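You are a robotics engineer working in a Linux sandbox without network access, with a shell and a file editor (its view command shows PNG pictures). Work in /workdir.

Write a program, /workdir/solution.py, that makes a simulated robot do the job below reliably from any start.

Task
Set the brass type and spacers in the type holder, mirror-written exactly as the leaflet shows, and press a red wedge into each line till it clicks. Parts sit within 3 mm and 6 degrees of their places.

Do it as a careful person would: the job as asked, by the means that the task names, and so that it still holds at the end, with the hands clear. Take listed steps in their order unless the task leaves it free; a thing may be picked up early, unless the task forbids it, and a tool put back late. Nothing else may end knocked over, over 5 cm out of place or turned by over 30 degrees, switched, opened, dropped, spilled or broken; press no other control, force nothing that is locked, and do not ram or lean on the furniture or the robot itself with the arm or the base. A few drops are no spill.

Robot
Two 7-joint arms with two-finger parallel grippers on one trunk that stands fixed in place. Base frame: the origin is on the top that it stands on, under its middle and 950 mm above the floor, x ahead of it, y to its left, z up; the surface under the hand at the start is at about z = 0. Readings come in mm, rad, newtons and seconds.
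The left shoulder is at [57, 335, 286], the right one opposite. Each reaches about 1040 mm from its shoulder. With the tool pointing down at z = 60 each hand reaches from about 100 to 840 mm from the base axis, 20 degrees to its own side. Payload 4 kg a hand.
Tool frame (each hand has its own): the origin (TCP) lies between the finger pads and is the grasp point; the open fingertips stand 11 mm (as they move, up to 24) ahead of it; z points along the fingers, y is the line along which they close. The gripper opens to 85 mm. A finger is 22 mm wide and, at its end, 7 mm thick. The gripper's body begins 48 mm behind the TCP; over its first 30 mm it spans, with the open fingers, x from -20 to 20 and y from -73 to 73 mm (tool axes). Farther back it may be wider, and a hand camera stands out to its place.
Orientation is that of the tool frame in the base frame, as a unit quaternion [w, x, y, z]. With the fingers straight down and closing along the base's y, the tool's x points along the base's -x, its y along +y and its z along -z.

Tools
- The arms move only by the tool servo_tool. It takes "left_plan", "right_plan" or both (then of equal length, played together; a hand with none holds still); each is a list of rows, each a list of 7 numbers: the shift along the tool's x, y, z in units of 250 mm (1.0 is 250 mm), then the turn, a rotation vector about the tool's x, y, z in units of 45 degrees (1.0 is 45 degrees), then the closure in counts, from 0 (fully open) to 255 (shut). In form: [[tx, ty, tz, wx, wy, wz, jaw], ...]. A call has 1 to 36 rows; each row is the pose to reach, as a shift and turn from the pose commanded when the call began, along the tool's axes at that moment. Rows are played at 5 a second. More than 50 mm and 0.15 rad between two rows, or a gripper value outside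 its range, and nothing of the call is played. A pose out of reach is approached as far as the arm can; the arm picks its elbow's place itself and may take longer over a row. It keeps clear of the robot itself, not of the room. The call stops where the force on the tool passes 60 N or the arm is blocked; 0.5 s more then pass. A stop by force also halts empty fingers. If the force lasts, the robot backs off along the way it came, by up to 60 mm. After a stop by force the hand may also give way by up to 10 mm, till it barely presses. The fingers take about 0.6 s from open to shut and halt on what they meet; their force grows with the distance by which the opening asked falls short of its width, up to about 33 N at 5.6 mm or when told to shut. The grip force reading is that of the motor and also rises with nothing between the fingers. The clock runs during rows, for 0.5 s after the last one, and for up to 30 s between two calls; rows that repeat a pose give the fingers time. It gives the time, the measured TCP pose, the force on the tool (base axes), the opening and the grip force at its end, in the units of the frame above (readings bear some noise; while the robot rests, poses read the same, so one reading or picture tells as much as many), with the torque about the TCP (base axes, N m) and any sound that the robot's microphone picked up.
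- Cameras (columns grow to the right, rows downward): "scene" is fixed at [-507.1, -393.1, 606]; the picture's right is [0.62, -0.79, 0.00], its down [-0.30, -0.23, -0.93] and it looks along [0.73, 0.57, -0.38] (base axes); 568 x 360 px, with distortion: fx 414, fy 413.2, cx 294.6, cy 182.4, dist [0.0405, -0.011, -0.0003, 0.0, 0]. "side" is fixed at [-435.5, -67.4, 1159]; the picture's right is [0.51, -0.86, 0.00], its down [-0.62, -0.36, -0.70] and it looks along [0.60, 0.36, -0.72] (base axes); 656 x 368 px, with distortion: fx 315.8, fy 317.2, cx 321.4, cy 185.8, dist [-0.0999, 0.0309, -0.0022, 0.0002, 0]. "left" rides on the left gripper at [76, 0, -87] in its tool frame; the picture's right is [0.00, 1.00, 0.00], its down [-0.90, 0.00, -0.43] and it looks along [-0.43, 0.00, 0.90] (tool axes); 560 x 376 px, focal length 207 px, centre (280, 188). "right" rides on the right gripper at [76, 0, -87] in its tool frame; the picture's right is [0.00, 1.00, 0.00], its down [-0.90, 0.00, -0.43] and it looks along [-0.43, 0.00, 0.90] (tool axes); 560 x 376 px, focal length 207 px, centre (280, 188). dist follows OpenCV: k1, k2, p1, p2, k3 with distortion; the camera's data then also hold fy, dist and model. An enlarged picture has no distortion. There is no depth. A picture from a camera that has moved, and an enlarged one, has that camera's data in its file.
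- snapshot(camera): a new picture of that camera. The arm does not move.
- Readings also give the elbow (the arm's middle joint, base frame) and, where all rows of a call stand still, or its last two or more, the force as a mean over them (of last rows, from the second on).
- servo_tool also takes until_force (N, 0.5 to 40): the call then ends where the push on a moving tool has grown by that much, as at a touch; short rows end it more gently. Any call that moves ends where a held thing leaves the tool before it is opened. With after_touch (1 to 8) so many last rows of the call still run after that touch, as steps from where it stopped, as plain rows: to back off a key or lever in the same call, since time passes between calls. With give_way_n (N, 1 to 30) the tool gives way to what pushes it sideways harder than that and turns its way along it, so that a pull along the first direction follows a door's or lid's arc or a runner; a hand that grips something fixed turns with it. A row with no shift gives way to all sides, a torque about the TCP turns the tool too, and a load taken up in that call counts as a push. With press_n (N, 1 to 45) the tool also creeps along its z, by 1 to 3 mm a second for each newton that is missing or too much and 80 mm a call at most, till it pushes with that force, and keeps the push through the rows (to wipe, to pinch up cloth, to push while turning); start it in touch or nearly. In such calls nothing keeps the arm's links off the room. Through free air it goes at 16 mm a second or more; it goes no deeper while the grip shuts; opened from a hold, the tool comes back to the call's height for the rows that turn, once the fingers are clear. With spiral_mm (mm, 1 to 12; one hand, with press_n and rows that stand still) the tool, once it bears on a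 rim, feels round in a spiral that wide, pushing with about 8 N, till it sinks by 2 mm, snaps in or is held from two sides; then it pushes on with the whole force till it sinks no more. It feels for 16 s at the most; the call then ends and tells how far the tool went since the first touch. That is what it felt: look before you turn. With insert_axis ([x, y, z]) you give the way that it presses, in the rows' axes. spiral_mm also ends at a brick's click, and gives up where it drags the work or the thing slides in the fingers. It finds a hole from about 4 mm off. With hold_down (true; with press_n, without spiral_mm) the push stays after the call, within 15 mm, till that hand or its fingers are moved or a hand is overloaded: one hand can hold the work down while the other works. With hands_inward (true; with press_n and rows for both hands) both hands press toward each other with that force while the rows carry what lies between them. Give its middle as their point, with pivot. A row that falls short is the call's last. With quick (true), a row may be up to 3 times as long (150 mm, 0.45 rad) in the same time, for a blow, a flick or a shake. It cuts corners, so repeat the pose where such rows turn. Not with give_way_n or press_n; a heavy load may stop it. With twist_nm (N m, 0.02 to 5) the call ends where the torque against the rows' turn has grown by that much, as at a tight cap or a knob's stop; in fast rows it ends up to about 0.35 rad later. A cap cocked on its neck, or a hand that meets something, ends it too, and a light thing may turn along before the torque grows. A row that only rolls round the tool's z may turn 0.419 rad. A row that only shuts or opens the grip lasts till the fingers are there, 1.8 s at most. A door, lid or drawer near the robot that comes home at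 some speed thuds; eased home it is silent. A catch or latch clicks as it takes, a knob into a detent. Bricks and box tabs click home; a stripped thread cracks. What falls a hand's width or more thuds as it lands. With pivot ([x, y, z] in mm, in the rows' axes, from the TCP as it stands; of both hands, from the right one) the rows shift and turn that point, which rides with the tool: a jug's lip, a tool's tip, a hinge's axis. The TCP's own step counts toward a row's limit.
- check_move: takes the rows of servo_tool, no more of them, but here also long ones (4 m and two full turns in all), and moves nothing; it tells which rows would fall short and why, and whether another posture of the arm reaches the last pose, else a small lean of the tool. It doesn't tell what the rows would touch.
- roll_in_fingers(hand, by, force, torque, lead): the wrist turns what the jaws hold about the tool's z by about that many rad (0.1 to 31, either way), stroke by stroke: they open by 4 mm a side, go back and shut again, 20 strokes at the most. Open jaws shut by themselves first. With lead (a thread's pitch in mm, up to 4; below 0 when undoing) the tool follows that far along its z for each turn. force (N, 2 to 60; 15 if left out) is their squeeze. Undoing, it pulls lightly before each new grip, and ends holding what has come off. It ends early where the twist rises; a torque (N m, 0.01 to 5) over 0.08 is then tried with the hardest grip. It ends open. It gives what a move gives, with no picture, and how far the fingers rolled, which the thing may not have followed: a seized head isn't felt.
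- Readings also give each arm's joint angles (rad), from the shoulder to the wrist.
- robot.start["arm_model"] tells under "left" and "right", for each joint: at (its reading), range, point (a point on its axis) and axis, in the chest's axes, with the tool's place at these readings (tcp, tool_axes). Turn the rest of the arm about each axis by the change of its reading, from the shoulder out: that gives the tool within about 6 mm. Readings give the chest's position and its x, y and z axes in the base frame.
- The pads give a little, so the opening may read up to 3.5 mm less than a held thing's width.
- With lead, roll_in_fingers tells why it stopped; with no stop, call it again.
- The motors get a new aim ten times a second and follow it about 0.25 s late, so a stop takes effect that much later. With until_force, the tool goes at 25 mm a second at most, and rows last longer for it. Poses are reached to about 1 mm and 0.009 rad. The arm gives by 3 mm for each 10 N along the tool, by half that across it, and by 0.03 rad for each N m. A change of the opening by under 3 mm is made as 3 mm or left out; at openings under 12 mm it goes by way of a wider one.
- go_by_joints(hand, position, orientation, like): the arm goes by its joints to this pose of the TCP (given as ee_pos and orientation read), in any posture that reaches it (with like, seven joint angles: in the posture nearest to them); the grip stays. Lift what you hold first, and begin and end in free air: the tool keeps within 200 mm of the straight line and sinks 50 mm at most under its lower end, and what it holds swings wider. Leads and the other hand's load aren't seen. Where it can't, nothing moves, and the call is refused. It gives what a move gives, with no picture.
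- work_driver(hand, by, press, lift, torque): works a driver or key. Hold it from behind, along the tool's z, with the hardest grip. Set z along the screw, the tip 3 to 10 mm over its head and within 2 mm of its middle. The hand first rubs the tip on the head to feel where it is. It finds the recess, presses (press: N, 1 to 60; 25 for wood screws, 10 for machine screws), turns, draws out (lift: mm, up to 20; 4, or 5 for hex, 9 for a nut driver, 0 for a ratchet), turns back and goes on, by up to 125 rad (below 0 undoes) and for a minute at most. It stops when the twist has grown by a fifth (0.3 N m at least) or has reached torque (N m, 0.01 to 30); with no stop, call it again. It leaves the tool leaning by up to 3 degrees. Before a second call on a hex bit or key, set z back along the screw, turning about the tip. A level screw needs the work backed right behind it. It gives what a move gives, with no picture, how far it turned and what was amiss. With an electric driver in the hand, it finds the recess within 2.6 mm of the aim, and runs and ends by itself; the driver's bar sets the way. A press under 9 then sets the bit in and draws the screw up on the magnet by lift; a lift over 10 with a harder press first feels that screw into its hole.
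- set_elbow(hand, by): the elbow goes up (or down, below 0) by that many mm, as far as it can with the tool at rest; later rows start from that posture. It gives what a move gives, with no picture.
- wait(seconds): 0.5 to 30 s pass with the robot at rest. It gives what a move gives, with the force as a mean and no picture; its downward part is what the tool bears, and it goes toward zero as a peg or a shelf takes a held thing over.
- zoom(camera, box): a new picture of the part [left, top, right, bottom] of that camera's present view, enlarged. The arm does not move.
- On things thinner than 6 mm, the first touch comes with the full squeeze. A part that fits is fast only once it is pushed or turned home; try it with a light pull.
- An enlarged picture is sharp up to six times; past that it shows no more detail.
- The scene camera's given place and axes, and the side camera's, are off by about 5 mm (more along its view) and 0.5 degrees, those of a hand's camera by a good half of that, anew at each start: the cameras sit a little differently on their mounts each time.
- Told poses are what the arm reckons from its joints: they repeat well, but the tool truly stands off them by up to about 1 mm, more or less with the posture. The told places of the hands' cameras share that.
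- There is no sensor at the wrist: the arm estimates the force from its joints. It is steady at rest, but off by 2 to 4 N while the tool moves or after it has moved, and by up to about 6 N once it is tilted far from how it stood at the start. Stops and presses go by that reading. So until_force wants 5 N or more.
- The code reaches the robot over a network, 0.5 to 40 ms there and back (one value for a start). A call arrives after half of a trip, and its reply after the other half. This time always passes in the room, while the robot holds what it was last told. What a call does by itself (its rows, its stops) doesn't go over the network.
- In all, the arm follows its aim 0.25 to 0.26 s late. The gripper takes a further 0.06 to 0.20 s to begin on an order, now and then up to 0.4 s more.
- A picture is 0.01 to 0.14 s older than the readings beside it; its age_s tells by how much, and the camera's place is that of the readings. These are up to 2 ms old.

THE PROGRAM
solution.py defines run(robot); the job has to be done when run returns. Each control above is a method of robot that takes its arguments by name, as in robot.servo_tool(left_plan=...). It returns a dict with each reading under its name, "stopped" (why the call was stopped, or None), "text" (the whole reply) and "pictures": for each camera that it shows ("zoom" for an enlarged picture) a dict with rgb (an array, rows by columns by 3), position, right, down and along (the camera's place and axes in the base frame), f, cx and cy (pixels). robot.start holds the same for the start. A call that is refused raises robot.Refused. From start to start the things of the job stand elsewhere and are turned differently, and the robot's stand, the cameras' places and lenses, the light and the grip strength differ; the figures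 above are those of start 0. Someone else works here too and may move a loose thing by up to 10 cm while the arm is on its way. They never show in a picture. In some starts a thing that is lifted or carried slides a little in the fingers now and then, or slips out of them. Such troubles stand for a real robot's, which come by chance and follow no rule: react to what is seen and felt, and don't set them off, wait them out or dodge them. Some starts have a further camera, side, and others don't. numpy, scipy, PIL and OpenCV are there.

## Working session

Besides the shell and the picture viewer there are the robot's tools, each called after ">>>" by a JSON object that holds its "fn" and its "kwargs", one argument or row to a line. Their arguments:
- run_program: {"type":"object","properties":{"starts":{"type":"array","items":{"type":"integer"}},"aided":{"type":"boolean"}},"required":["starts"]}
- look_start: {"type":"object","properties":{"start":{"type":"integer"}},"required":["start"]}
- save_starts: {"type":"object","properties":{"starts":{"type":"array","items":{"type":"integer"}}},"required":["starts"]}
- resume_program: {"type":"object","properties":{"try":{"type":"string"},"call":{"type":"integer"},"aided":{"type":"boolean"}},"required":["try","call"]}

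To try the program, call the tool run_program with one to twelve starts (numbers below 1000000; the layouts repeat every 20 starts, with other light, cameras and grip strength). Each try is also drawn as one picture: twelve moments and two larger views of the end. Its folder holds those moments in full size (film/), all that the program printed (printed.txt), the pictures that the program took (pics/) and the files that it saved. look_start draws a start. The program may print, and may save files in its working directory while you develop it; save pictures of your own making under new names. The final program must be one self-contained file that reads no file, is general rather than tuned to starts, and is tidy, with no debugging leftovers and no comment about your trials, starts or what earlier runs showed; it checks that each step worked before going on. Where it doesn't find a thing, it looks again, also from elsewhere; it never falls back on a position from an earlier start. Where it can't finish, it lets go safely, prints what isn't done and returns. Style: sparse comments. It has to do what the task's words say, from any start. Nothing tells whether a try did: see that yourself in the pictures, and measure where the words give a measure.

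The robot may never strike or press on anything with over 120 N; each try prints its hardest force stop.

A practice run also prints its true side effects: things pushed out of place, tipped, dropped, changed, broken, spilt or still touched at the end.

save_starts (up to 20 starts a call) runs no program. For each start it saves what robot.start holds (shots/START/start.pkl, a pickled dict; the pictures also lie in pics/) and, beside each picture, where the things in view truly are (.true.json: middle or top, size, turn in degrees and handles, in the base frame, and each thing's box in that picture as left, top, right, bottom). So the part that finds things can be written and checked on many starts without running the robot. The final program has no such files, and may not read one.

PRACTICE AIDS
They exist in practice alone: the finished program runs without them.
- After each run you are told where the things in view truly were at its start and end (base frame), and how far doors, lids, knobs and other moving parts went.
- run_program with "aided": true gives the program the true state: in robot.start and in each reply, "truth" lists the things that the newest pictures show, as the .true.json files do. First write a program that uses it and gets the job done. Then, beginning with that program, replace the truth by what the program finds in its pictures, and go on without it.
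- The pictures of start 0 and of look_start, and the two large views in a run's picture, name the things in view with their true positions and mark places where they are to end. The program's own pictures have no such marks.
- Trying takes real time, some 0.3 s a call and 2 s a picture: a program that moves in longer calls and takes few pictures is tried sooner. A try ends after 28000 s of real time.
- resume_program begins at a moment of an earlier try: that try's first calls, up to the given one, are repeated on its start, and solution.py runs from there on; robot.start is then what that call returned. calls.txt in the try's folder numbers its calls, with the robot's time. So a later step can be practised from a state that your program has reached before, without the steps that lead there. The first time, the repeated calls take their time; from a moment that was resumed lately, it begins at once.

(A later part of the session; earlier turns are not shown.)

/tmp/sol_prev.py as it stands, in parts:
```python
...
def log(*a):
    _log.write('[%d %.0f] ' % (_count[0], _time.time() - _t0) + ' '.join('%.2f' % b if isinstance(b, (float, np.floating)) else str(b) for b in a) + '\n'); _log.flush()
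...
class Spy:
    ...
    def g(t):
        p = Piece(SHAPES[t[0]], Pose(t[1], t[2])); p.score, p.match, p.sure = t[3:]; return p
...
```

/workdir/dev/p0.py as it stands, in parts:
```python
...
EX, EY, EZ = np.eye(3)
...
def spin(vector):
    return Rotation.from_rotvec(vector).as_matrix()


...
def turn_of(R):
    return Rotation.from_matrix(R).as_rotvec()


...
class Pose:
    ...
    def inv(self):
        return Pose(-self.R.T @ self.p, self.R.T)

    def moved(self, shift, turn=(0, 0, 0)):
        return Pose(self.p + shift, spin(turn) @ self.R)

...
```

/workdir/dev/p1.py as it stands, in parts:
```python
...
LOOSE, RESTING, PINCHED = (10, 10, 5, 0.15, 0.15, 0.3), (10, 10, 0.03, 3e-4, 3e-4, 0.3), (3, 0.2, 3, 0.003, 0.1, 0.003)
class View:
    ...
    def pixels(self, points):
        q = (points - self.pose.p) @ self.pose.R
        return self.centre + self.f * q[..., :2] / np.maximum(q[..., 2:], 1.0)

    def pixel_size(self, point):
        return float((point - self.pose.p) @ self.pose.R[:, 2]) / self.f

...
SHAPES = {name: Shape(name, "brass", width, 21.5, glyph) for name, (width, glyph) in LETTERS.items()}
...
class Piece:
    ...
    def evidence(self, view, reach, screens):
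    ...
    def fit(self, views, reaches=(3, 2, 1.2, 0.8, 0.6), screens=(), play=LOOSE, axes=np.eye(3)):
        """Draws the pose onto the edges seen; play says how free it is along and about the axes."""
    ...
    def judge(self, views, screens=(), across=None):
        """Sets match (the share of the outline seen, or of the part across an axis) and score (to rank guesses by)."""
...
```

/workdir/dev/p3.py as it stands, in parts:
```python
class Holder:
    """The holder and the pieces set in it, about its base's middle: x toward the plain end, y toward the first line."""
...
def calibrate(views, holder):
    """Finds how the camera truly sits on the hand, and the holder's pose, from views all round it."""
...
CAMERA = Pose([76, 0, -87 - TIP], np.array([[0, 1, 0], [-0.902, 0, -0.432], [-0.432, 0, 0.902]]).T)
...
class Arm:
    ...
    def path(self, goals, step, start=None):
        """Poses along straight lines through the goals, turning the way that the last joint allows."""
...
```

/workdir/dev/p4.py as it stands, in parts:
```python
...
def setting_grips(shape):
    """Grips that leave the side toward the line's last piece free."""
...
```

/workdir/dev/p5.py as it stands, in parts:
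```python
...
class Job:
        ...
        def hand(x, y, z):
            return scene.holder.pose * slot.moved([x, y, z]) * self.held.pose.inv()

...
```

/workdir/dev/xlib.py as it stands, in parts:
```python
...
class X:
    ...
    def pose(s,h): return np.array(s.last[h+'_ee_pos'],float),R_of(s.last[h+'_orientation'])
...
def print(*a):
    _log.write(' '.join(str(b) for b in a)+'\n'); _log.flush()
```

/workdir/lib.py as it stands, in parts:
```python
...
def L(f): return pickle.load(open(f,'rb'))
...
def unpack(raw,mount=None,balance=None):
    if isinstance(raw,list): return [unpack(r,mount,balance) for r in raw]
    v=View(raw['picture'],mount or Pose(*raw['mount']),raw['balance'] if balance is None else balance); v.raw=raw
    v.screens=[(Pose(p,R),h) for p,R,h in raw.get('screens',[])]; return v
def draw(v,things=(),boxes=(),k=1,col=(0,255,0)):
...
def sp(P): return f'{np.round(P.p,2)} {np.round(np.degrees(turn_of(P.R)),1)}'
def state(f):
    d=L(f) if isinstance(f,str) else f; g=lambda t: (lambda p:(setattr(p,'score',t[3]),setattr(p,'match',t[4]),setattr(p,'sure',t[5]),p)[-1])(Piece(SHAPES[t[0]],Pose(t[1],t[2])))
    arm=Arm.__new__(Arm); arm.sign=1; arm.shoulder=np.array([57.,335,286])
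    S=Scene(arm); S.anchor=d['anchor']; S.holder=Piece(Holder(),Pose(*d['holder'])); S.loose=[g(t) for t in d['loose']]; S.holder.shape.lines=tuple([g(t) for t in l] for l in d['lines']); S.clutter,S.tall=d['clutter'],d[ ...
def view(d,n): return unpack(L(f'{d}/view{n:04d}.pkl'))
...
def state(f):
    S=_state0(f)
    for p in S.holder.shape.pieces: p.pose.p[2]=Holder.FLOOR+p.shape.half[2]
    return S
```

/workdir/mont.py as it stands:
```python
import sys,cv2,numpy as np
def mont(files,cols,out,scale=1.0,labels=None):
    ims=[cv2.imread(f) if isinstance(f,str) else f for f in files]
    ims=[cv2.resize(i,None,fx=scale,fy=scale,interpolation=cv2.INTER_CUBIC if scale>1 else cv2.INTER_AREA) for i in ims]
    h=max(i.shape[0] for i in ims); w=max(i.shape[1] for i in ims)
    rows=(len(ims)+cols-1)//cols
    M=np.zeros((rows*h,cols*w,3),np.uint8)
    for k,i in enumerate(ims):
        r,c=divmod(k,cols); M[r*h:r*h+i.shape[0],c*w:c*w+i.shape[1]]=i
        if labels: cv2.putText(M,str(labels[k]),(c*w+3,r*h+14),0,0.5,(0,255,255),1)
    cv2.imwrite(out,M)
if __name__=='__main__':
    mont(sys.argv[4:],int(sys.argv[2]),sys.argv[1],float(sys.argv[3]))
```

View /workdir/o.png

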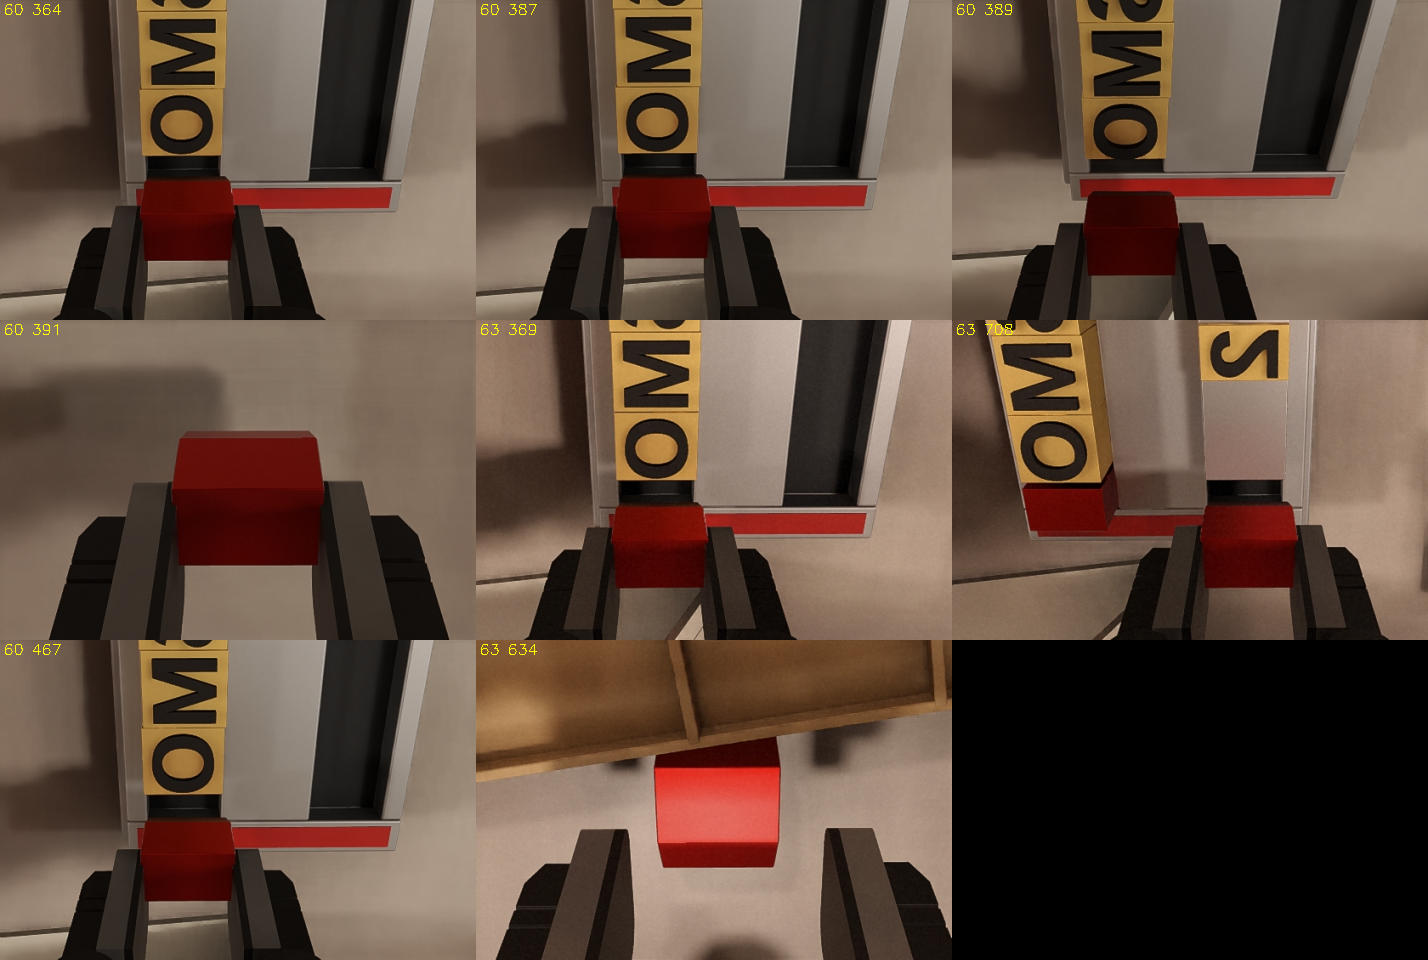

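```bash
cd /workdir; cat > t27.py <<'EOF'
from lib import *
ims=[];labs=[]
sh=SHAPES['wedge']; g=min(setting_grips(sh),key=lambda g:g.cost); print(sp(g.hand))
for d,n in (('021_start60',364),('021_start63',369),('021_start60',391)):
    v=view('runs/'+d,n); H=Pose(*v.raw['hand']); P=Piece(sh,H*g.hand.inv()).judge([v]); 
    Q=Piece(sh,P.pose).fit([v],play=PINCHED,axes=H.R); print(P.match,Q.match,sp(P.pose.inv()*Q.pose))
    for X in (P,Q):
        I=draw(v,[],k=3); pts,no,off,cl,ln=X.evidence(v,1.0,())
        for u,c,l,o,nn,p in zip((v.pixels(pts)+.5)*3-.5,cl,ln,off,no,pts):
            if l>0: cv2.circle(I,tuple(np.int32(u*16)),30,(0,int(255*c),int(255*(1-c))),-1,cv2.LINE_AA,4)
        c=np.int32(v.pixels(P.pose.p)*3); r=int(3*18/v.pixel_size(P.pose.p)); I=I[max(0,c[1]-r):c[1]+r,max(0,c[0]-r):c[0]+r]; ims.append(cv2.resize((255*(I/255)**0.6).astype(np.uint8),(440,440))); labs.append(f'{d[-2:]} {n} {X.match:.2f}')
mont(ims[::2]+ims[1::2],3,'o.png',1,labs[::2]+labs[1::2])
EOF
python t27.py
```

```text
[-5.75  0.    1.15] [180.   0.   0.]
0.563191545333693 0.4748028321602435 [-0.   -0.12  0.63] [ 0.   3.9 -0. ]
0.4905488550879404 0.4792276112493774 [ 0.2  -0.08  0.85] [0.  3.3 0. ]
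0.17665519414632422 0.38671847358285005 [-0.37 -0.21 -1.21] [ 0.   2.3 -0. ]
```

View /workdir/o.png

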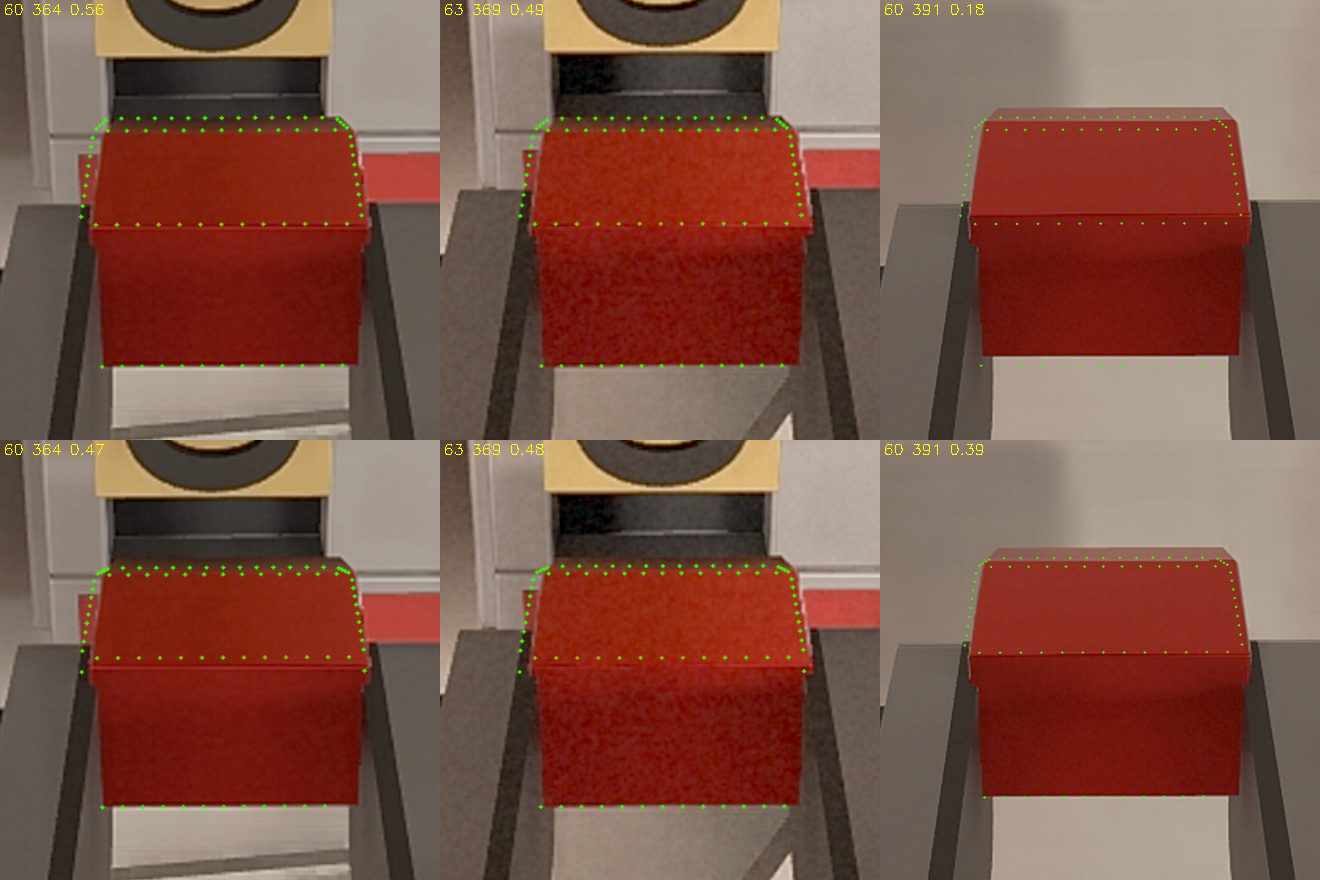

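```bash
cd /workdir; cat > t28.py <<'EOF'
import glob,re,numpy as np
n=0
for d in sorted(glob.glob('runs/01[3-9]*')+glob.glob('runs/02*')):
    try: lines=open(d+'/log.txt').readlines()
    except: continue
    name=''
    for i,l in enumerate(lines):
        if ' plan ' in l: name=l.split()[3]
        m=re.search(r'hold (\S+) (\S+) \[(.*?)\] \[(.*?)\] across (\S+)',l)
        if m:
            n+=1; p=np.array(m[3].split(),float); r=np.array(m[4].split(),float)
            if np.linalg.norm(p)>3 or np.abs(r).max()>4.5 or float(m[5])>2:
                nx=next((x for x in lines[i+1:i+6] if re.search('lowered|put|LOST|hold',x)),'')
                print(d[5:].replace('_start',':'),l.split()[0][1:],name,m[1],m[2],np.round(p,1),np.round(r[np.abs(r).argmax()]),'ac',m[5],'|',re.sub(r'\s+',' ',' '.join(nx.split()[2:]))[:50])
print(n)
EOF
python t28.py
```

```text
013:40 87 R 0.84 0.84 [ 1.5  0.  -1.5] -1.0 ac 2.13 | lowered [ 0.26 -0.34 0.09] [ 0.8 -2.1 1.4]
013:40 191 A 0.80 0.80 [ 0.1 -0.  -3.1] 2.0 ac 1.84 | hold 0.80 0.80 [-0.11 0.2 0.26] [-0. 0.3 0. ] acro
013:40 311 O 0.82 0.82 [ 0.2 -0.  -4.2] 1.0 ac 2.55 | hold 0.82 0.82 [-0.38 0.08 0.11] [-0. -0. 0.] acro
013:40 487 M 0.75 0.75 [-0.4  0.1 -3.2] 1.0 ac 1.48 | hold 0.75 0.75 [-0.03 0.15 0.25] [-0. 0.2 0. ] acr
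013:43 374 O 0.63 0.63 [-0.  -2.6  2. ] 3.0 ac 0.09 | put [-0.18 0.34 -0.34] [ 1.7 -0.6 -0.6]
013:47 189 M 0.54 0.43 [4.  0.2 2. ] -2.0 ac 2.26 | hold 0.55 0.55 [-0.63 0.12 -1.18] [-0. 0.2 -0. ] a
013:47 197 M 0.73 0.73 [-4.8  0.1 -4.5] 4.0 ac 1.46 | hold 0.70 0.70 [0.47 0.2 0.45] [-0. 0.6 0. ] acros
014:46 71 U 0.71 0.71 [-2.7  0.3 -1.3] 1.0 ac 1.27 | lowered [-0.1 0.02 -0.13] [ 0.3 -1. 0.7]
014:48 214 I 0.79 0.41 [0.6 0.  1.2] 27.0 ac 1.38 | put [ 5.96 -1.85 6.5 ] [ 0.4 -0.8 0.3]
014:54 206 wedge 0.62 0.48 [ 0.8 -0.1  1.6] 6.0 ac 0.13 | lowered [-0.39 -0.21 -0.68] [ 0.1 -0.7 -0.1]
014:55 71 U 0.62 0.62 [-2.2  0.2 -2.4] 0.0 ac 0.70 | lowered [-0.47 0.92 -0.06] [ 1.1 -1.4 2.5]
014:55 360 T 0.67 0.67 [-0.   1.7  3.2] -2.0 ac 1.75 | put [0.1 0.52 0.23] [-1.4 -1.4 2.6]
014:55 646 wedge 0.65 0.50 [1.7 0.1 3.2] 6.0 ac 0.24 | hold 0.59 0.59 [0.04 0.13 0.82] [-0. -0.5 0. ] acr
014:56 142 I 0.82 0.82 [-0.  -0.  -3.1] 2.0 ac 1.60 | lowered [ 0.06 -0.08 0.5 ] [-1.9 0.9 1.6]
014:56 333 thin 0.81 0.52 [-0.8  0.  -6.8] 2.0 ac 2.92 | hold 0.78 0.78 [0.47 0.12 0.23] [-0. 0.1 0. ] acro
017:62 133 A 0.78 0.78 [-0.4 -0.3 -3.2] 1.0 ac 1.50 | lowered [ 0.11 0.04 -0.16] [ 0.6 -0.2 -0.9]
017:62 147 N 0.77 0.77 [-0.2 -0.2 -3.9] 2.0 ac 1.98 | hold 0.79 0.79 [-0.12 -0.2 -0.7 ] [ 0. 0. -0.] acr
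020:64 119 R 0.42 0.28 [-0.  -5.6 -0.5] 16.0 ac 2.63 | put [ 0.14 0.09 -0.74] [ 1.3 -0.4 -0.1]
020:64 203 B 0.69 0.69 [-0.5 -0.5 -3.2] 1.0 ac 1.39 | hold 0.82 0.82 [-0.28 0.24 -0.6 ] [-0. 0.1 0. ] ac
020:64 388 I 0.66 0.54 [0.2 1.3 0. ] 8.0 ac 1.11 | put [ 0.27 -0.33 1.42] [0. 0.8 3.2]
020:64 451 I 0.66 0.55 [ 0.2 -0.4 -1.7] -8.0 ac 0.59 | put [0.24 0.09 0.19] [0.6 0. 3.6]
021:60 364 wedge 0.64 0.47 [-2.3 -0.1 -4.8] -14.0 ac 0.64 | hold 0.64 0.64 [ 1.86 -0.13 1.97] [-0. 12.5 -0. ] 
021:60 366 wedge 0.64 0.64 [ 1.9 -0.1  2. ] 12.0 ac 0.19 | put [ 0.11 -0.17 -0.46] [ 0. -1.4 -1.4]
021:60 387 wedge 0.65 0.51 [ 0.  -0.1 -2.8] -13.0 ac 1.49 | hold 0.67 0.51 [-5.98 -0.02 -6.08] [-0. 11.3 0. ] 
021:60 389 wedge 0.67 0.51 [-6.  -0.  -6.1] 11.0 ac 0.04 | hold 0.62 0.62 [ 0.15 -0. 0.33] [-0. -0.9 0. ] acr
021:60 467 wedge 0.58 0.46 [ 2.4 -0.1  3. ] 5.0 ac 0.43 | hold 0.69 0.52 [-2.23 -0.3 -3.94] [ 0. -6.3 -0. ] 
021:60 469 wedge 0.69 0.52 [-2.2 -0.3 -3.9] -6.0 ac 0.40 | put [0.17 0.06 0.17] [ 0.2 -0.9 0.4]
021:61 195 S 0.54 0.54 [0.1 2.6 1.6] -2.0 ac 0.17 | put [-0.62 0.16 0.02] [0.1 0.1 0.5]
021:61 355 S 0.71 0.60 [-7.5  0.  -3. ] -8.0 ac 0.99 | put [-0.28 0.19 -0.39] [ 1.8 -0.6 -0.7]
021:61 429 wedge 0.65 0.52 [-1.  -0.  -2.8] -10.0 ac 0.68 | hold 0.54 0.54 [ 2. -0.06 1.5 ] [ 0. -0.9 -0. ] ac
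021:61 579 thin 0.70 0.58 [-5.2 -0.  -6.3] 10.0 ac 1.25 | hold 0.61 0.61 [-0.12 -0. -1.07] [-0. -2.9 -0. ] a
021:61 718 thin 0.67 0.54 [-2.1 -0.  -8.4] -2.0 ac 0.56 | put [ 0.18 -0.15 -0.48] [ 2.9 -1. 0.7]
021:61 741 thin 0.73 0.57 [-4.4 -0.1 -8.5] -4.0 ac 0.62 | LOST thin 0.00 [422.13 206.66 73.97]
021:61 795 thin 0.82 0.65 [-2.4 -0.  -7.9] -2.0 ac 0.08 | put [ 0.32 -0.29 0.03] [ 2.8 -1.8 1.5]
021:61 1058 wedge 0.58 0.37 [ 0.2 -0.1 -4. ] 2.0 ac 2.72 | hold 0.67 0.67 [-0.42 -0.27 0.06] [ 0. -0.5 -0. ] 
021:63 161 N 0.67 0.51 [-2.3  0.   4.5] 2.0 ac 0.17 | put [ 0.19 -0.25 -0.52] [ 0.6 -1.1 1.1]
021:63 369 wedge 0.66 0.49 [ 1.7 -0.1  2.9] 6.0 ac 0.12 | hold 0.76 0.57 [-1.74 -0.27 -4.22] [ 0. -7.1 -0. ]
021:63 371 wedge 0.76 0.57 [-1.7 -0.3 -4.2] -7.0 ac 0.43 | put [ 0.26 -0.42 -0.36] [ 1.4 -0.4 1.2]
021:63 555 O 0.81 0.41 [ 0.6 -0.5 -3.7] 3.0 ac 2.57 | hold 0.86 0.86 [ 0.19 -0.03 0.19] [0. 0.1 0. ] acr
021:63 708 wedge 0.60 0.46 [ 1.6 -0.1  3. ] 5.0 ac 0.26 | hold 0.73 0.61 [-1.2 -0.24 -3.25] [ 0. -6.4 -0. ] 
021:63 710 wedge 0.73 0.61 [-1.2 -0.2 -3.2] -6.0 ac 0.48 | put [ 0.17 0.02 -0.14] [1.6 0.2 2.6]
021:66 386 wide 0.58 0.47 [-4.5  0.1 -8.7] -0.0 ac 1.10 | hold 0.42 0.42 [-0.02 0.02 0.82] [-0. -0.2 -0. ] a
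835
```

```bash
cd /workdir; cat > t29.py <<'EOF'
from lib import *
import re
def cases(pat):
    for d in sorted(sum((glob.glob(p) for p in pat),[])):
        try: lines=open(d+'/log.txt').readlines()
        except: continue
        for l in lines:
            if m:=re.search(r"plan (\S+) \S+ \('\[(.*?)\] \[(.*?)\]'",l):
                name=m[1]; g=Pose(np.array(m[2].split(),float),spin(np.radians(np.array(m[3].split(),float))))
            elif m:=re.search(r"closed \S+ \S+ \S+ \[(.*?)\]",l):
                held=(g*Pose(np.array(m[1].split(),float)*[1,0,1])).inv(); k=0
            elif m:=re.search(r'hold (\S+) (\S+) \[(.*?)\] \[(.*?)\] across (\S+)',l):
                n=int(l.split()[0][1:])
                if os.path.exists(f'{d}/view{n:04d}.pkl'): yield d,n,name,held,k
                k+=1
if __name__=='__main__':
    want={('61',579),('61',718),('61',741),('61',795),('66',386),('61',355),('63',161),('61',1058),('61',429)}
    ims=[];labs=[]
    for d,n,name,held,k in cases(['runs/021*']):
        if (d[-2:],n) in want:
            v=view(d,n); H=Pose(*v.raw['hand']); P=Piece(SHAPES[name],H*held).judge([v]); I=draw(v,[P],k=3)
            c=np.int32(v.pixels(P.pose.p)*3); r=int(3*24/v.pixel_size(P.pose.p)); I=I[max(0,c[1]-r):c[1]+r,max(0,c[0]-r):c[0]+r]; ims.append(cv2.resize((255*(I/255)**0.7).astype(np.uint8),(360,360))); labs.append(f'{d[-2:]} {n} {name} {P.match:.2f} k{k}')
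    mont(ims,3,'o.png',1,labs)
EOF
python t29.py
```

```text
(no output)
```

View /workdir/o.png

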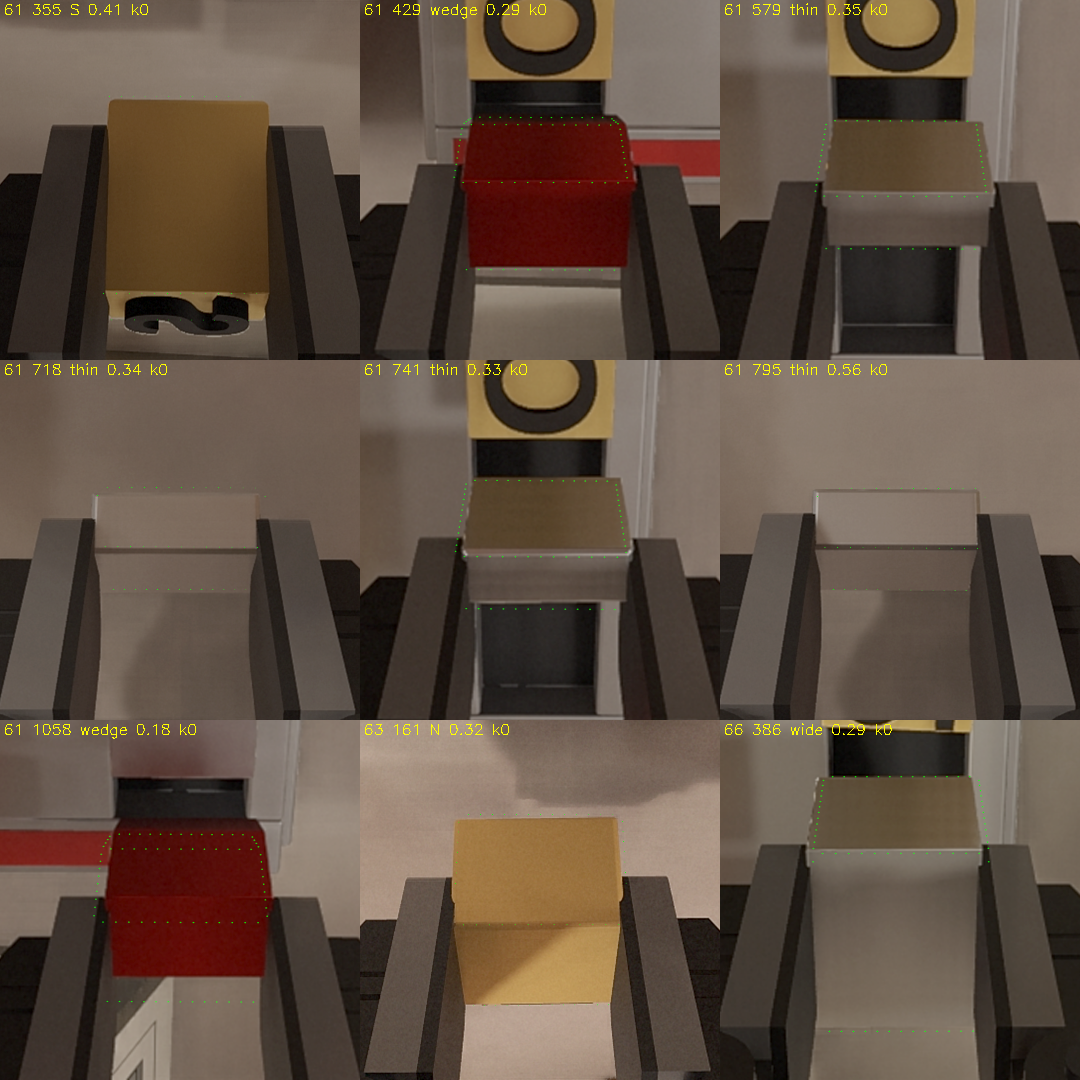

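```bash
cd /workdir; cat > t30.py <<'EOF'
from t29 import *
PLAY=(1.0,0.8,3,0.003,0.03,0.003)
def new(shape,expected,H,v):
    def fit(shift,turn=0):
        guess=expected.moved(shift,np.radians(turn)*H.R[:,1])
        return Piece(shape,guess).fit([v],(2,1.2,0.8,0.6),play=PLAY,axes=H.R)
    fits=[fit(-z*EZ) for z in (0,2.5,5,7.5,10)]
    a=max(fits,key=lambda f:f.match-0.01*np.linalg.norm(f.pose.p-expected.p))
    return fits[0],a
import collections; Y=collections.defaultdict(list); M=collections.defaultdict(list); out=[]
for d,n,name,held,k in cases(['runs/01[3-9]*','runs/02*']):
    v=view(d,n); H=Pose(*v.raw['hand']); E=H*held; f0,a=new(SHAPES[name],E,H,v)
    s=(a.pose.p-E.p)@H.R; r=np.degrees(turn_of(a.pose.R@E.R.T))@H.R[:,1]
    Y[d[5:]].append(s[1]); M[name if name in('wedge','thin','wide') else 'letter'+str(int(a.standing))].append(a.match)
    if a.match<0.55 or np.linalg.norm(s)>2.5 or abs(r)>3: print(d[5:].replace('_start',':'),n,name,'k',k,'%.2f %.2f'%(f0.match,a.match),np.round(s,1),'rot %.0f'%r,'dz %.1f'%(a.pose.p-E.p)[2])
print({k[:3]+k[9:]:(round(float(np.median(v)),1),round(float(np.std(v)),1)) for k,v in Y.items()})
print({k:(len(v),np.round(np.percentile(v,[1,10,50]),2).tolist()) for k,v in M.items()})
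EOF
time python t30.py
```

```text
013:40 140 A k 0 0.40 0.40 [-1.3  0.1  0. ] rot 0 dz -0.0
013:40 191 A k 0 0.41 0.80 [-0.   0.   3.3] rot -2 dz -3.3
013:40 193 A k 1 0.75 0.80 [-0.2 -0.2  3.2] rot -2 dz -3.2
013:40 311 O k 0 0.35 0.83 [0.  0.  4.5] rot -1 dz -4.5
013:40 313 O k 1 0.40 0.82 [-0.1 -0.1  4. ] rot -1 dz -4.0
013:40 487 M k 0 0.73 0.75 [-0.5 -0.1  3.4] rot -1 dz -3.4
013:40 489 M k 1 0.73 0.75 [-0.4 -0.3  3. ] rot -1 dz -3.0
013:41 178 S k 0 0.51 0.54 [-1.   0.2  1.6] rot 1 dz -1.6
013:47 101 B k 0 0.83 0.83 [-0.7 -0.8  3. ] rot -2 dz -3.0
013:47 189 M k 0 0.46 0.75 [-0.3 -1.1  3. ] rot -2 dz -3.0
013:47 191 M k 1 0.40 0.75 [-0.6 -1.   3.8] rot -2 dz -3.7
013:47 197 M k 2 0.35 0.75 [-0.8 -0.5  3.2] rot -1 dz -3.2
013:47 199 M k 3 0.49 0.74 [-0.5 -0.7  3.3] rot -2 dz -3.3
013:47 291 O k 0 0.84 0.84 [-0.8 -0.8  3. ] rot -1 dz -3.0
013:50 364 O k 0 0.47 0.47 [-0.5 -0.2 -1.2] rot 0 dz 1.2
013:50 532 wide k 0 0.79 0.81 [-0.7  0.3  2.6] rot -1 dz -2.6
014:48 214 I k 0 0.20 0.34 [-0.3 -0.1  2. ] rot 1 dz -2.0
014:48 519 wedge k 0 0.76 0.88 [-2.1 -0.4  1.8] rot -1 dz -2.7
014:51 397 wedge k 0 0.83 0.90 [-2.  -0.1  2. ] rot -0 dz -2.7
014:55 360 T k 0 0.42 0.42 [-0.7  0.2 -1.2] rot 0 dz 1.2
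014:56 142 I k 0 0.47 0.82 [-0.2  0.   3.5] rot -1 dz -3.5
014:56 333 thin k 0 0.45 0.79 [-0.4 -0.   6.2] rot -2 dz -6.2
014:56 335 thin k 1 0.41 0.78 [-0.3 -0.2  6.6] rot -2 dz -6.6
017:59 441 wedge k 0 0.81 0.85 [-1.6 -0.   2.2] rot -1 dz -2.6
017:62 133 A k 0 0.81 0.82 [-0.3  0.4  3.2] rot -1 dz -3.2
017:62 147 N k 0 0.46 0.77 [-0.4  0.2  4.2] rot -1 dz -4.2
017:62 149 N k 1 0.29 0.80 [-0.2  0.4  4.4] rot -1 dz -4.4
020:41 117 wide k 0 0.54 0.54 [-0.4 -0.2  0.6] rot 0 dz -0.4
020:64 119 R k 0 0.28 0.30 [-0.3  0.   1.7] rot 0 dz -1.7
020:64 203 B k 0 0.82 0.83 [-0.9  0.8  3.9] rot -1 dz -3.9
020:64 205 B k 1 0.82 0.82 [-0.7  0.2  3.7] rot -1 dz -3.7
020:64 367 I k 0 0.49 0.53 [-0.7  0.2  0.5] rot 0 dz -0.5
020:64 451 I k 0 0.42 0.42 [-0.6  0.3 -0.6] rot 0 dz 0.6
020:64 472 I k 0 0.45 0.49 [-0.6  0.2  0.1] rot -0 dz -0.1
020:74 197 R k 0 0.45 0.45 [-1.2 -0.3  0.6] rot 1 dz -0.6
020:74 338 R k 0 0.35 0.39 [-1.6 -0.1  0.9] rot 1 dz -1.8
020:74 436 N k 0 0.53 0.72 [-0.3 -0.2  2.6] rot -0 dz -2.6
021:60 256 M k 0 0.49 0.49 [-0.9  0.6  0.7] rot -0 dz -0.7
021:61 404 O k 0 0.59 0.84 [0.1 0.8 3.2] rot -2 dz -3.2
021:61 406 O k 1 0.76 0.84 [-0.1  1.   3.1] rot -2 dz -3.1
021:61 602 thin k 0 0.69 0.73 [-0.7  0.4  3. ] rot 1 dz -3.0
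021:61 718 thin k 0 0.50 0.62 [-3.6  0.   4.1] rot 0 dz -5.4
021:61 795 thin k 0 0.55 0.76 [-2.   0.   2.6] rot 0 dz -3.2
021:61 1058 wedge k 0 0.43 0.80 [0.3 1.  4.7] rot -1 dz -4.7
021:61 1060 wedge k 1 0.43 0.83 [-0.1  0.7  4.6] rot -1 dz -4.6
021:63 302 O k 0 0.85 0.85 [-0.2  0.5  2.6] rot -1 dz -2.6
021:63 555 O k 0 0.39 0.85 [0.5 0.7 3.9] rot -3 dz -3.9
021:63 557 O k 1 0.37 0.84 [0.6 0.6 3.9] rot -3 dz -3.9
{'01340': (0.0, 0.1), '01341': (-0.4, 0.2), '01343': (0.4, 0.4), '01345': (-0.0, 0.1), '01347': (-0.7, 0.2), '01350': (0.2, 0.3), '01446': (-0.7, 0.4), '01448': (0.4, 0.3), '01449': (-0.4, 0.4), '01451': (-0.2, 0.1), '01452': (-0.1, 0.2), '01453': (-0.5, 0.3), '01454': (0.4, 0.3), '01455': (-0.9, 0.4), '01456': (-0.0, 0.2), '01759': (0.5, 0.2), '01762': (0.3, 0.2), '01764': (0.1, 0.3), '01769': (-0.4, 0.2), '01774': (-0.3, 0.2), '01777': (-0.2, 0.2), '02041': (-0.4, 0.4), '02064': (0.2, 0.3), '02069': (-0.3, 0.2), '02074': (-0.3, 0.2), '02160': (0.6, 0.5), '02161': (0.8, 0.5), '02163': (0.5, 0.5), '02165': (0.6, 0.5), '02166': (-0.5, 0.2), '02167': (-0.4, 0.2)}
{'letter1': (543, [0.71, 0.76, 0.82]), 'letter0': (52, [0.32, 0.45, 0.63]), 'wedge': (143, [0.6, 0.72, 0.83]), 'wide': (61, [0.57, 0.65, 0.74]), 'thin': (36, [0.63, 0.73, 0.79])}
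real	0m45.651s
user	0m43.481s
sys	0m0.679s
```

```bash
cd /workdir; cat > t30.py <<'EOF'
from t29 import *
import collections
PLAY=(1.0,0.8,3,0.003,0.03,0.003)
Y=collections.defaultdict(list)
for d,n,name,held,k in cases(['runs/021*','runs/014_start55']):
    v=view(d,n); H=Pose(*v.raw['hand']); E=H*held
    a=Piece(SHAPES[name],E).fit([v],(2,1.2,0.8,0.6),play=PLAY,axes=H.R)
    s=(a.pose.p-E.p)@H.R; Y[d[5:]].append(f'{name[:2]}{"" if a.upright else "*"}{s[1]:+.1f}')
for k,v in Y.items(): print(k,' '.join(v))
EOF
python t30.py; for d in runs/021* runs/017* runs/014*; do echo -n "$d "; grep lowered $d/log.txt | sed -E 's/.*lowered \[ *([^]]*)\].*/\1/' | awk '{n++; if ($3<-4.5) b++} END {print n, b+0}'; done | tr '\n' ';'
```

```text
014_start55 U-0.9 R-0.9 B-0.9 A-0.8 N-0.7 I-0.8 S-1.2 S-1.0 M-0.6 O-0.9 we*+0.4 we+0.0 we-0.8 wi-0.7 T*+0.2 T+0.1 T-1.1 O-1.1 M-1.2 M-0.9 O-0.9 th-1.1 2-0.9 wi-1.1 we*-0.9 we+0.0 we-0.8 we-0.7 we*-1.0 we-0.6
021_start60 U+0.6 R+0.5 B+0.6 A*-0.7 A-0.7 A+0.6 N+0.8 I+0.4 S+0.8 M*+0.6 M-0.6 M+0.7 O+0.7 we-0.6 we+0.6 we*+0.6 we+0.5 we*+0.8 we+0.7 we*+0.0 we-0.0 we+0.6 we*+0.7 we+0.5 wi+0.5 T+0.5 O+0.7 M*-0.5 M-0.5 M+0.7 O+0.5 th+0.9 2+0.7 wi+0.4 we-0.5 we+1.0
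021_start61 U+0.8 R+1.0 B+0.9 A+0.9 N+1.0 I+0.8 S*-0.7 S*+0.1 S*+0.7 S*-0.5 S+0.0 S+0.8 M+0.7 O+0.7 O+1.0 we+0.9 we*+1.0 wi+0.9 T+0.8 O+1.3 M+0.9 M+1.0 O+0.7 th+0.9 th*+1.0 th*+0.4 th+0.0 th+0.8 th*+0.1 th+0.0 th-0.2 th+0.9 2+0.9 wi-0.3 wi+1.0 we*-0.3 we*+0.4 we+0.0 we+0.9 we+0.7
021_start63 U+0.6 R+0.4 B+0.5 A+1.0 N*-0.5 N-0.7 N+0.6 I+0.5 S+0.4 M+0.4 M+0.8 O+0.5 we*+0.3 we+0.0 we+0.6 we*+0.6 we+0.6 wi+0.5 T+0.4 O+0.5 M+0.2 O*-0.3 O-0.9 O+0.6 O+0.5 th+0.6 2+0.4 wi+0.5 we-0.8 we+0.6 we*+0.6 we+0.6
021_start65 U+0.5 R*-0.6 R-1.2 R+0.7 B+0.7 A+0.5 N+0.5 I+0.6 S+0.7 M+0.5 O+0.6 we+0.6 wi+0.5 T+0.6 O+0.8 M+1.0 O+0.4 th+0.4 2+0.7 wi+0.8 we*-0.3 we+0.0 we+0.6
021_start66 U-0.5 R-0.5 B-0.7 A-0.6 N-0.7 I-0.3 S-0.5 M-0.5 O-0.6 we-0.0 we-0.4 wi-0.4 T-0.3 O-0.5 O-0.6 M-0.6 O-0.7 th-0.4 2-0.3 wi-0.8 wi-0.7 wi-0.6 we*+0.0 we+0.0 we-0.7
021_start67 U-0.4 R-0.3 B-0.6 A-0.2 N-0.3 I-0.4 S-0.4 M-0.2 O-0.6 we-0.3 we-0.6 wi-0.4 T-0.4 O-0.6 M-0.5 O-0.3 th-0.1 2-0.2 wi-0.4 we+0.3 we-0.4
runs/021_start60 19 0;runs/021_start61 19 0;runs/021_start63 19 0;runs/021_start65 19 0;runs/021_start66 19 0;runs/021_start67 20 1;runs/017_start59 19 0;runs/017_start62 19 0;runs/017_start64 14 0;runs/017_start69 19 0;runs/017_start74 19 0;runs/017_start77 19 0;runs/014_start42  0;runs/014_start44  0;runs/014_start46 19 0;runs/014_start48 19 0;runs/014_start49 16 0;runs/014_start51 19 0;runs/014_start52 20 1;runs/014_start53 19 0;runs/014_start54 18 0;runs/014_start55 20 1;runs/014_start56 19 0;runs/014_start57  0;
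```

```bash
cd /workdir; cat > t30.py <<'EOF'
from t29 import *
for d,n,name,held,k in list(cases(['runs/021_start60']))[:16]:
    v=view(d,n); H=Pose(*v.raw['hand']); T=H.inv()*v.told
    print(n,name,np.round(T.p,2),np.round(np.degrees(turn_of(T.R@CAMERA.R.T)),2),'held',np.round(held.p,2),'tilt %.0f yaw %.0f'%(np.degrees(np.arccos(-H.R[2,2])),H.yaw),v.raw['gap'], v.raw['picture'].get('age_s'))
print(sp(Pose(*v.raw['mount'])), v.raw['picture'].keys())
EOF
python t30.py
```

```text
71 U [  76.05    0.3  -110.43] [-0.12  0.13 -0.01] held [ 4.37 -0.    0.51] tilt 0 yaw 85 20.7 0.103
87 R [  76.22    0.26 -110.49] [-0.1   0.14 -0.04] held [ 3.75 -0.    0.76] tilt 0 yaw 85 20.7 0.123
101 B [  75.78    0.43 -110.39] [-0.16  0.11  0.1 ] held [ 4.08 -0.    0.74] tilt 0 yaw 85 20.7 0.106
151 A [  76.54   -0.43 -110.58] [0.14 0.09 0.  ] held [0.15 0.   4.7 ] tilt 0 yaw -105 20.7 0.114
175 A [  76.28   -0.45 -110.27] [0.14 0.06 0.11] held [-1.73  0.    3.21] tilt 55 yaw -105 20.7 0.105
199 A [  75.62    0.48 -110.6 ] [-0.09  0.08  0.1 ] held [ 3.32 -0.    1.35] tilt 0 yaw 85 20.7 0.11
213 N [  75.8     0.42 -110.52] [-0.18  0.16  0.08] held [ 3.44 -0.    7.28] tilt 10 yaw 85 20.7 0.125
228 I [  75.95    0.43 -110.5 ] [-0.06  0.12 -0.01] held [ 7.58 -0.    3.7 ] tilt 0 yaw 85 20.7 0.112
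242 S [  75.97    0.53 -110.29] [-0.15  0.06  0.06] held [ 4.58 -0.    1.19] tilt 0 yaw 85 20.7 0.102
256 M [  75.76    0.36 -110.6 ] [-0.1   0.15  0.  ] held [-3.98  0.   -0.6 ] tilt nan yaw 75 20.7 0.12
280 M [  76.29   -0.42 -110.24] [0.16 0.16 0.  ] held [-1.87  0.    2.49] tilt 55 yaw -90 20.7 0.112
304 M [  75.76    0.34 -110.5 ] [-0.12  0.1  -0.11] held [ 2.8  -0.    1.65] tilt 0 yaw 85 20.7 0.113
318 O [  75.99    0.43 -110.32] [-0.11  0.07  0.01] held [ 2.56 -0.    1.28] tilt 0 yaw 85 20.7 0.119
341 wedge [  76.38   -0.4  -109.94] [0.1  0.09 0.1 ] held [1.41 0.   4.11] tilt 55 yaw -90 20.7 0.12
364 wedge [  75.77    0.52 -110.48] [-0.06  0.12  0.05] held [ 5.38 -0.    1.35] tilt 0 yaw 85 20.7 0.1
366 wedge [  76.11    0.51 -110.37] [-0.07  0.1   0.03] held [ 5.38 -0.    1.35] tilt 14 yaw 85 20.7 0.105
[-0.08 -0.55 -5.17] [0.2 0.1 0.2] dict_keys(['position', 'right', 'down', 'along', 'f', 'cx', 'cy', 'age_s', 'rgb'])/workdir/t30.py:4: RuntimeWarning: invalid value encountered in arccos
  print(n,name,np.round(T.p,2),np.round(np.degrees(turn_of(T.R@CAMERA.R.T)),2),'held',np.round(held.p,2),'tilt %.0f yaw %.0f'%(np.degrees(np.arccos(-H.R[2,2])),H.yaw),v.raw['gap'], v.raw['picture'].get('age_s'))
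```

```bash
cd /workdir; cat > t31.py <<'EOF'
from t29 import *
PLAY=(1.0,0.8,3,0.003,0.03,0.003)
for d in sorted(glob.glob('runs/021*'))+['runs/014_start55','runs/013_start47']:
    S=state(glob.glob(d+'/state_start*')[0]); fs=sorted(glob.glob(d+'/view*.pkl'))
    raws=[L(f) for f in fs[:12]]; raws=[r for r in raws if np.allclose(r['mount'][0],0)][-8:]
    for mode in ('cam','tool'):
        def mk(r,mount=None):
            v=unpack(r,mount)
            if mode=='tool':
                v.told=Pose(*r['hand'])*CAMERA; v.pose=v.told*(mount or Pose())
            return v
        vs=[mk(r) for r in raws]; h=Piece(Holder(),S.holder.pose); mount=calibrate(vs,h)
        res=[]
        for v in vs:
            q=Piece(h.shape,h.pose).fit([v],(1.2,0.8,0.6),play=RESTING); res.append(np.linalg.norm(q.pose.p-h.pose.p))
        ys=[];xs=[]
        for _,n,name,held,k in cases([d]):
            if k or not SHAPES[name].glyph: continue
            r=L(f'{d}/view{n:04d}.pkl'); v=mk(r,mount); H=Pose(*r['hand']); E=H*held
            a=Piece(SHAPES[name],E).fit([v],(2,1.2,0.8,0.6),play=PLAY,axes=H.R)
            if a.upright: ys.append((a.pose.p-E.p)@H.R)
        print(d[5:],mode,'match %.3f'%h.match,'res %.2f'%np.mean(res),'mount',sp(mount),'holder',np.round(h.pose.p,1),'hold',np.round(np.median(ys,0),2),'sd y %.2f'%np.std(np.array(ys)[:,1]))
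EOF
python t31.py
```

```text
021_start60 cam match 0.871 res 0.17 mount [-0.08 -0.55 -5.17] [0.2 0.1 0.2] holder [318.2 143.4   0. ] hold [-0.16  0.6   0.01] sd y 0.49
021_start60 tool match 0.850 res 0.21 mount [-0.5  -0.61 -4.82] [0.4 0.2 0.2] holder [319.1 142.9   0. ] hold [ 0.08 -0.1   0.13] sd y 0.03
021_start61 cam match 0.889 res 0.10 mount [-0.56  0.9   2.62] [-0.1  0.2 -0.3] holder [299.2 190.    0. ] hold [-0.12  0.85  0.47] sd y 0.26
021_start61 tool match 0.876 res 0.15 mount [-0.31  0.13  2.87] [-0.1  0.1 -0.4] holder [300.2 189.9   0. ] hold [0.07 0.24 0.43] sd y 0.07
021_start63 cam match 0.886 res 0.13 mount [0.14 1.19 0.88] [-0.  -0.2  0.3] holder [357.1 241.8   0. ] hold [-0.08  0.47  0.39] sd y 0.46
021_start63 tool match 0.858 res 0.21 mount [0.21 1.08 1.44] [ 0.2 -0.2  0.3] holder [358.  242.5   0. ] hold [-0.63  0.    0.27] sd y 0.02
021_start65 cam match 0.871 res 0.13 mount [ 1.28 -0.9   5.12] [0.  0.4 0.2] holder [373.8 189.1   0. ] hold [-0.15  0.63  0.4 ] sd y 0.47
021_start65 tool match 0.842 res 0.21 mount [ 1.43 -1.53  5.53] [0.1 0.4 0. ] holder [374.7 189.    0. ] hold [-0.11 -0.03  0.61] sd y 0.03
021_start66 cam match 0.863 res 0.19 mount [ 1.33  0.55 -7.29] [0.1 0.  0. ] holder [315.8 243.3  -0. ] hold [-0.23 -0.54  0.31] sd y 0.14
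021_start66 tool match 0.890 res 0.13 mount [ 1.59 -0.15 -7.13] [ 0.1 -0.   0. ] holder [315.6 243.8  -0. ] hold [-0.36 -0.07 -0.11] sd y 0.02
021_start67 cam match 0.870 res 0.12 mount [1.86 2.23 5.78] [-0.1 -0.   0.1] holder [348.8 196.1   0. ] hold [-0.13 -0.39  0.24] sd y 0.14
021_start67 tool match 0.847 res 0.23 mount [2.4  2.53 6.34] [ 0.2 -0.1  0.1] holder [348.6 196.5   0. ] hold [-0.92  0.05  0.14] sd y 0.02
014_start55 cam match 0.868 res 0.17 mount [-0.96  1.23 -6.63] [ 0.1 -0.1 -0.2] holder [350.  189.6  -0. ] hold [-0.44 -0.92  0.43] sd y 0.28
014_start55 tool match 0.861 res 0.18 mount [-0.74  0.97 -6.04] [ 0.3 -0.1 -0.2] holder [349.3 190.3   0. ] hold [-0.73 -0.17  0.23] sd y 0.02
013_start47 cam match 0.866 res 0.16 mount [0.81 0.73 0.64] [0.1 0.2 0.1] holder [348.5 197.1  -0. ] hold [-0.29 -0.69  0.66] sd y 0.17
013_start47 tool match 0.858 res 0.18 mount [0.74 0.45 1.19] [0.3 0.3 0.1] holder [347.8 197.1   0. ] hold [-0.34 -0.11  0.69] sd y 0.02
```

```bash
cd /workdir; cat > t32.py <<'EOF'
from lib import *
for d in ['runs/021_start60','runs/021_start61','runs/021_start66']:
    D=[];P=[]
    for f in sorted(glob.glob(d+'/view*.pkl')):
        r=L(f); pic=r['picture']; told=Pose(pic['position'],Rotation.from_matrix(np.stack([pic[k] for k in('right','down','along')],1)).as_matrix()); N=Pose(*r['hand'])*CAMERA
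        D.append(np.r_[N.p-told.p,np.degrees(turn_of(N.R@told.R.T))]); P.append(np.r_[N.p,Pose(*r['hand']).yaw,r['hand'][1][2,2]])
    D=np.array(D);P=np.array(P); home=(np.abs(P[:,3]-90)<15)&(P[:,4]<-0.99)
    print(d,len(D),'mean',D.mean(0),'sd',D.std(0),'| home',D[home].mean(0),'sd',D[home].std(0))
print(pic['position'],pic['right'],pic['down'])
EOF
python t32.py
```

```text
runs/021_start60 212 mean [ 0.39 -0.22  0.61  0.07 -0.1  -0.  ] sd [0.2  0.25 0.16 0.07 0.05 0.05] | home [ 0.38 -0.14  0.63  0.09 -0.11 -0.  ] sd [0.17 0.16 0.14 0.04 0.04 0.05]
runs/021_start61 333 mean [ 0.57  0.19  0.64  0.09 -0.1  -0.03] sd [0.2  0.24 0.17 0.06 0.06 0.05] | home [ 0.55  0.26  0.64  0.1  -0.11 -0.04] sd [0.17 0.16 0.16 0.04 0.04 0.04]
runs/021_start66 135 mean [-0.52  0.56  0.64  0.11 -0.06 -0.07] sd [0.18 0.24 0.18 0.06 0.06 0.04] | home [-0.51  0.62  0.65  0.13 -0.07 -0.07] sd [0.16 0.17 0.17 0.04 0.05 0.04]
[351.3 187.9 221.2] [-1.  0. -0.] [0.   0.9  0.43]
```

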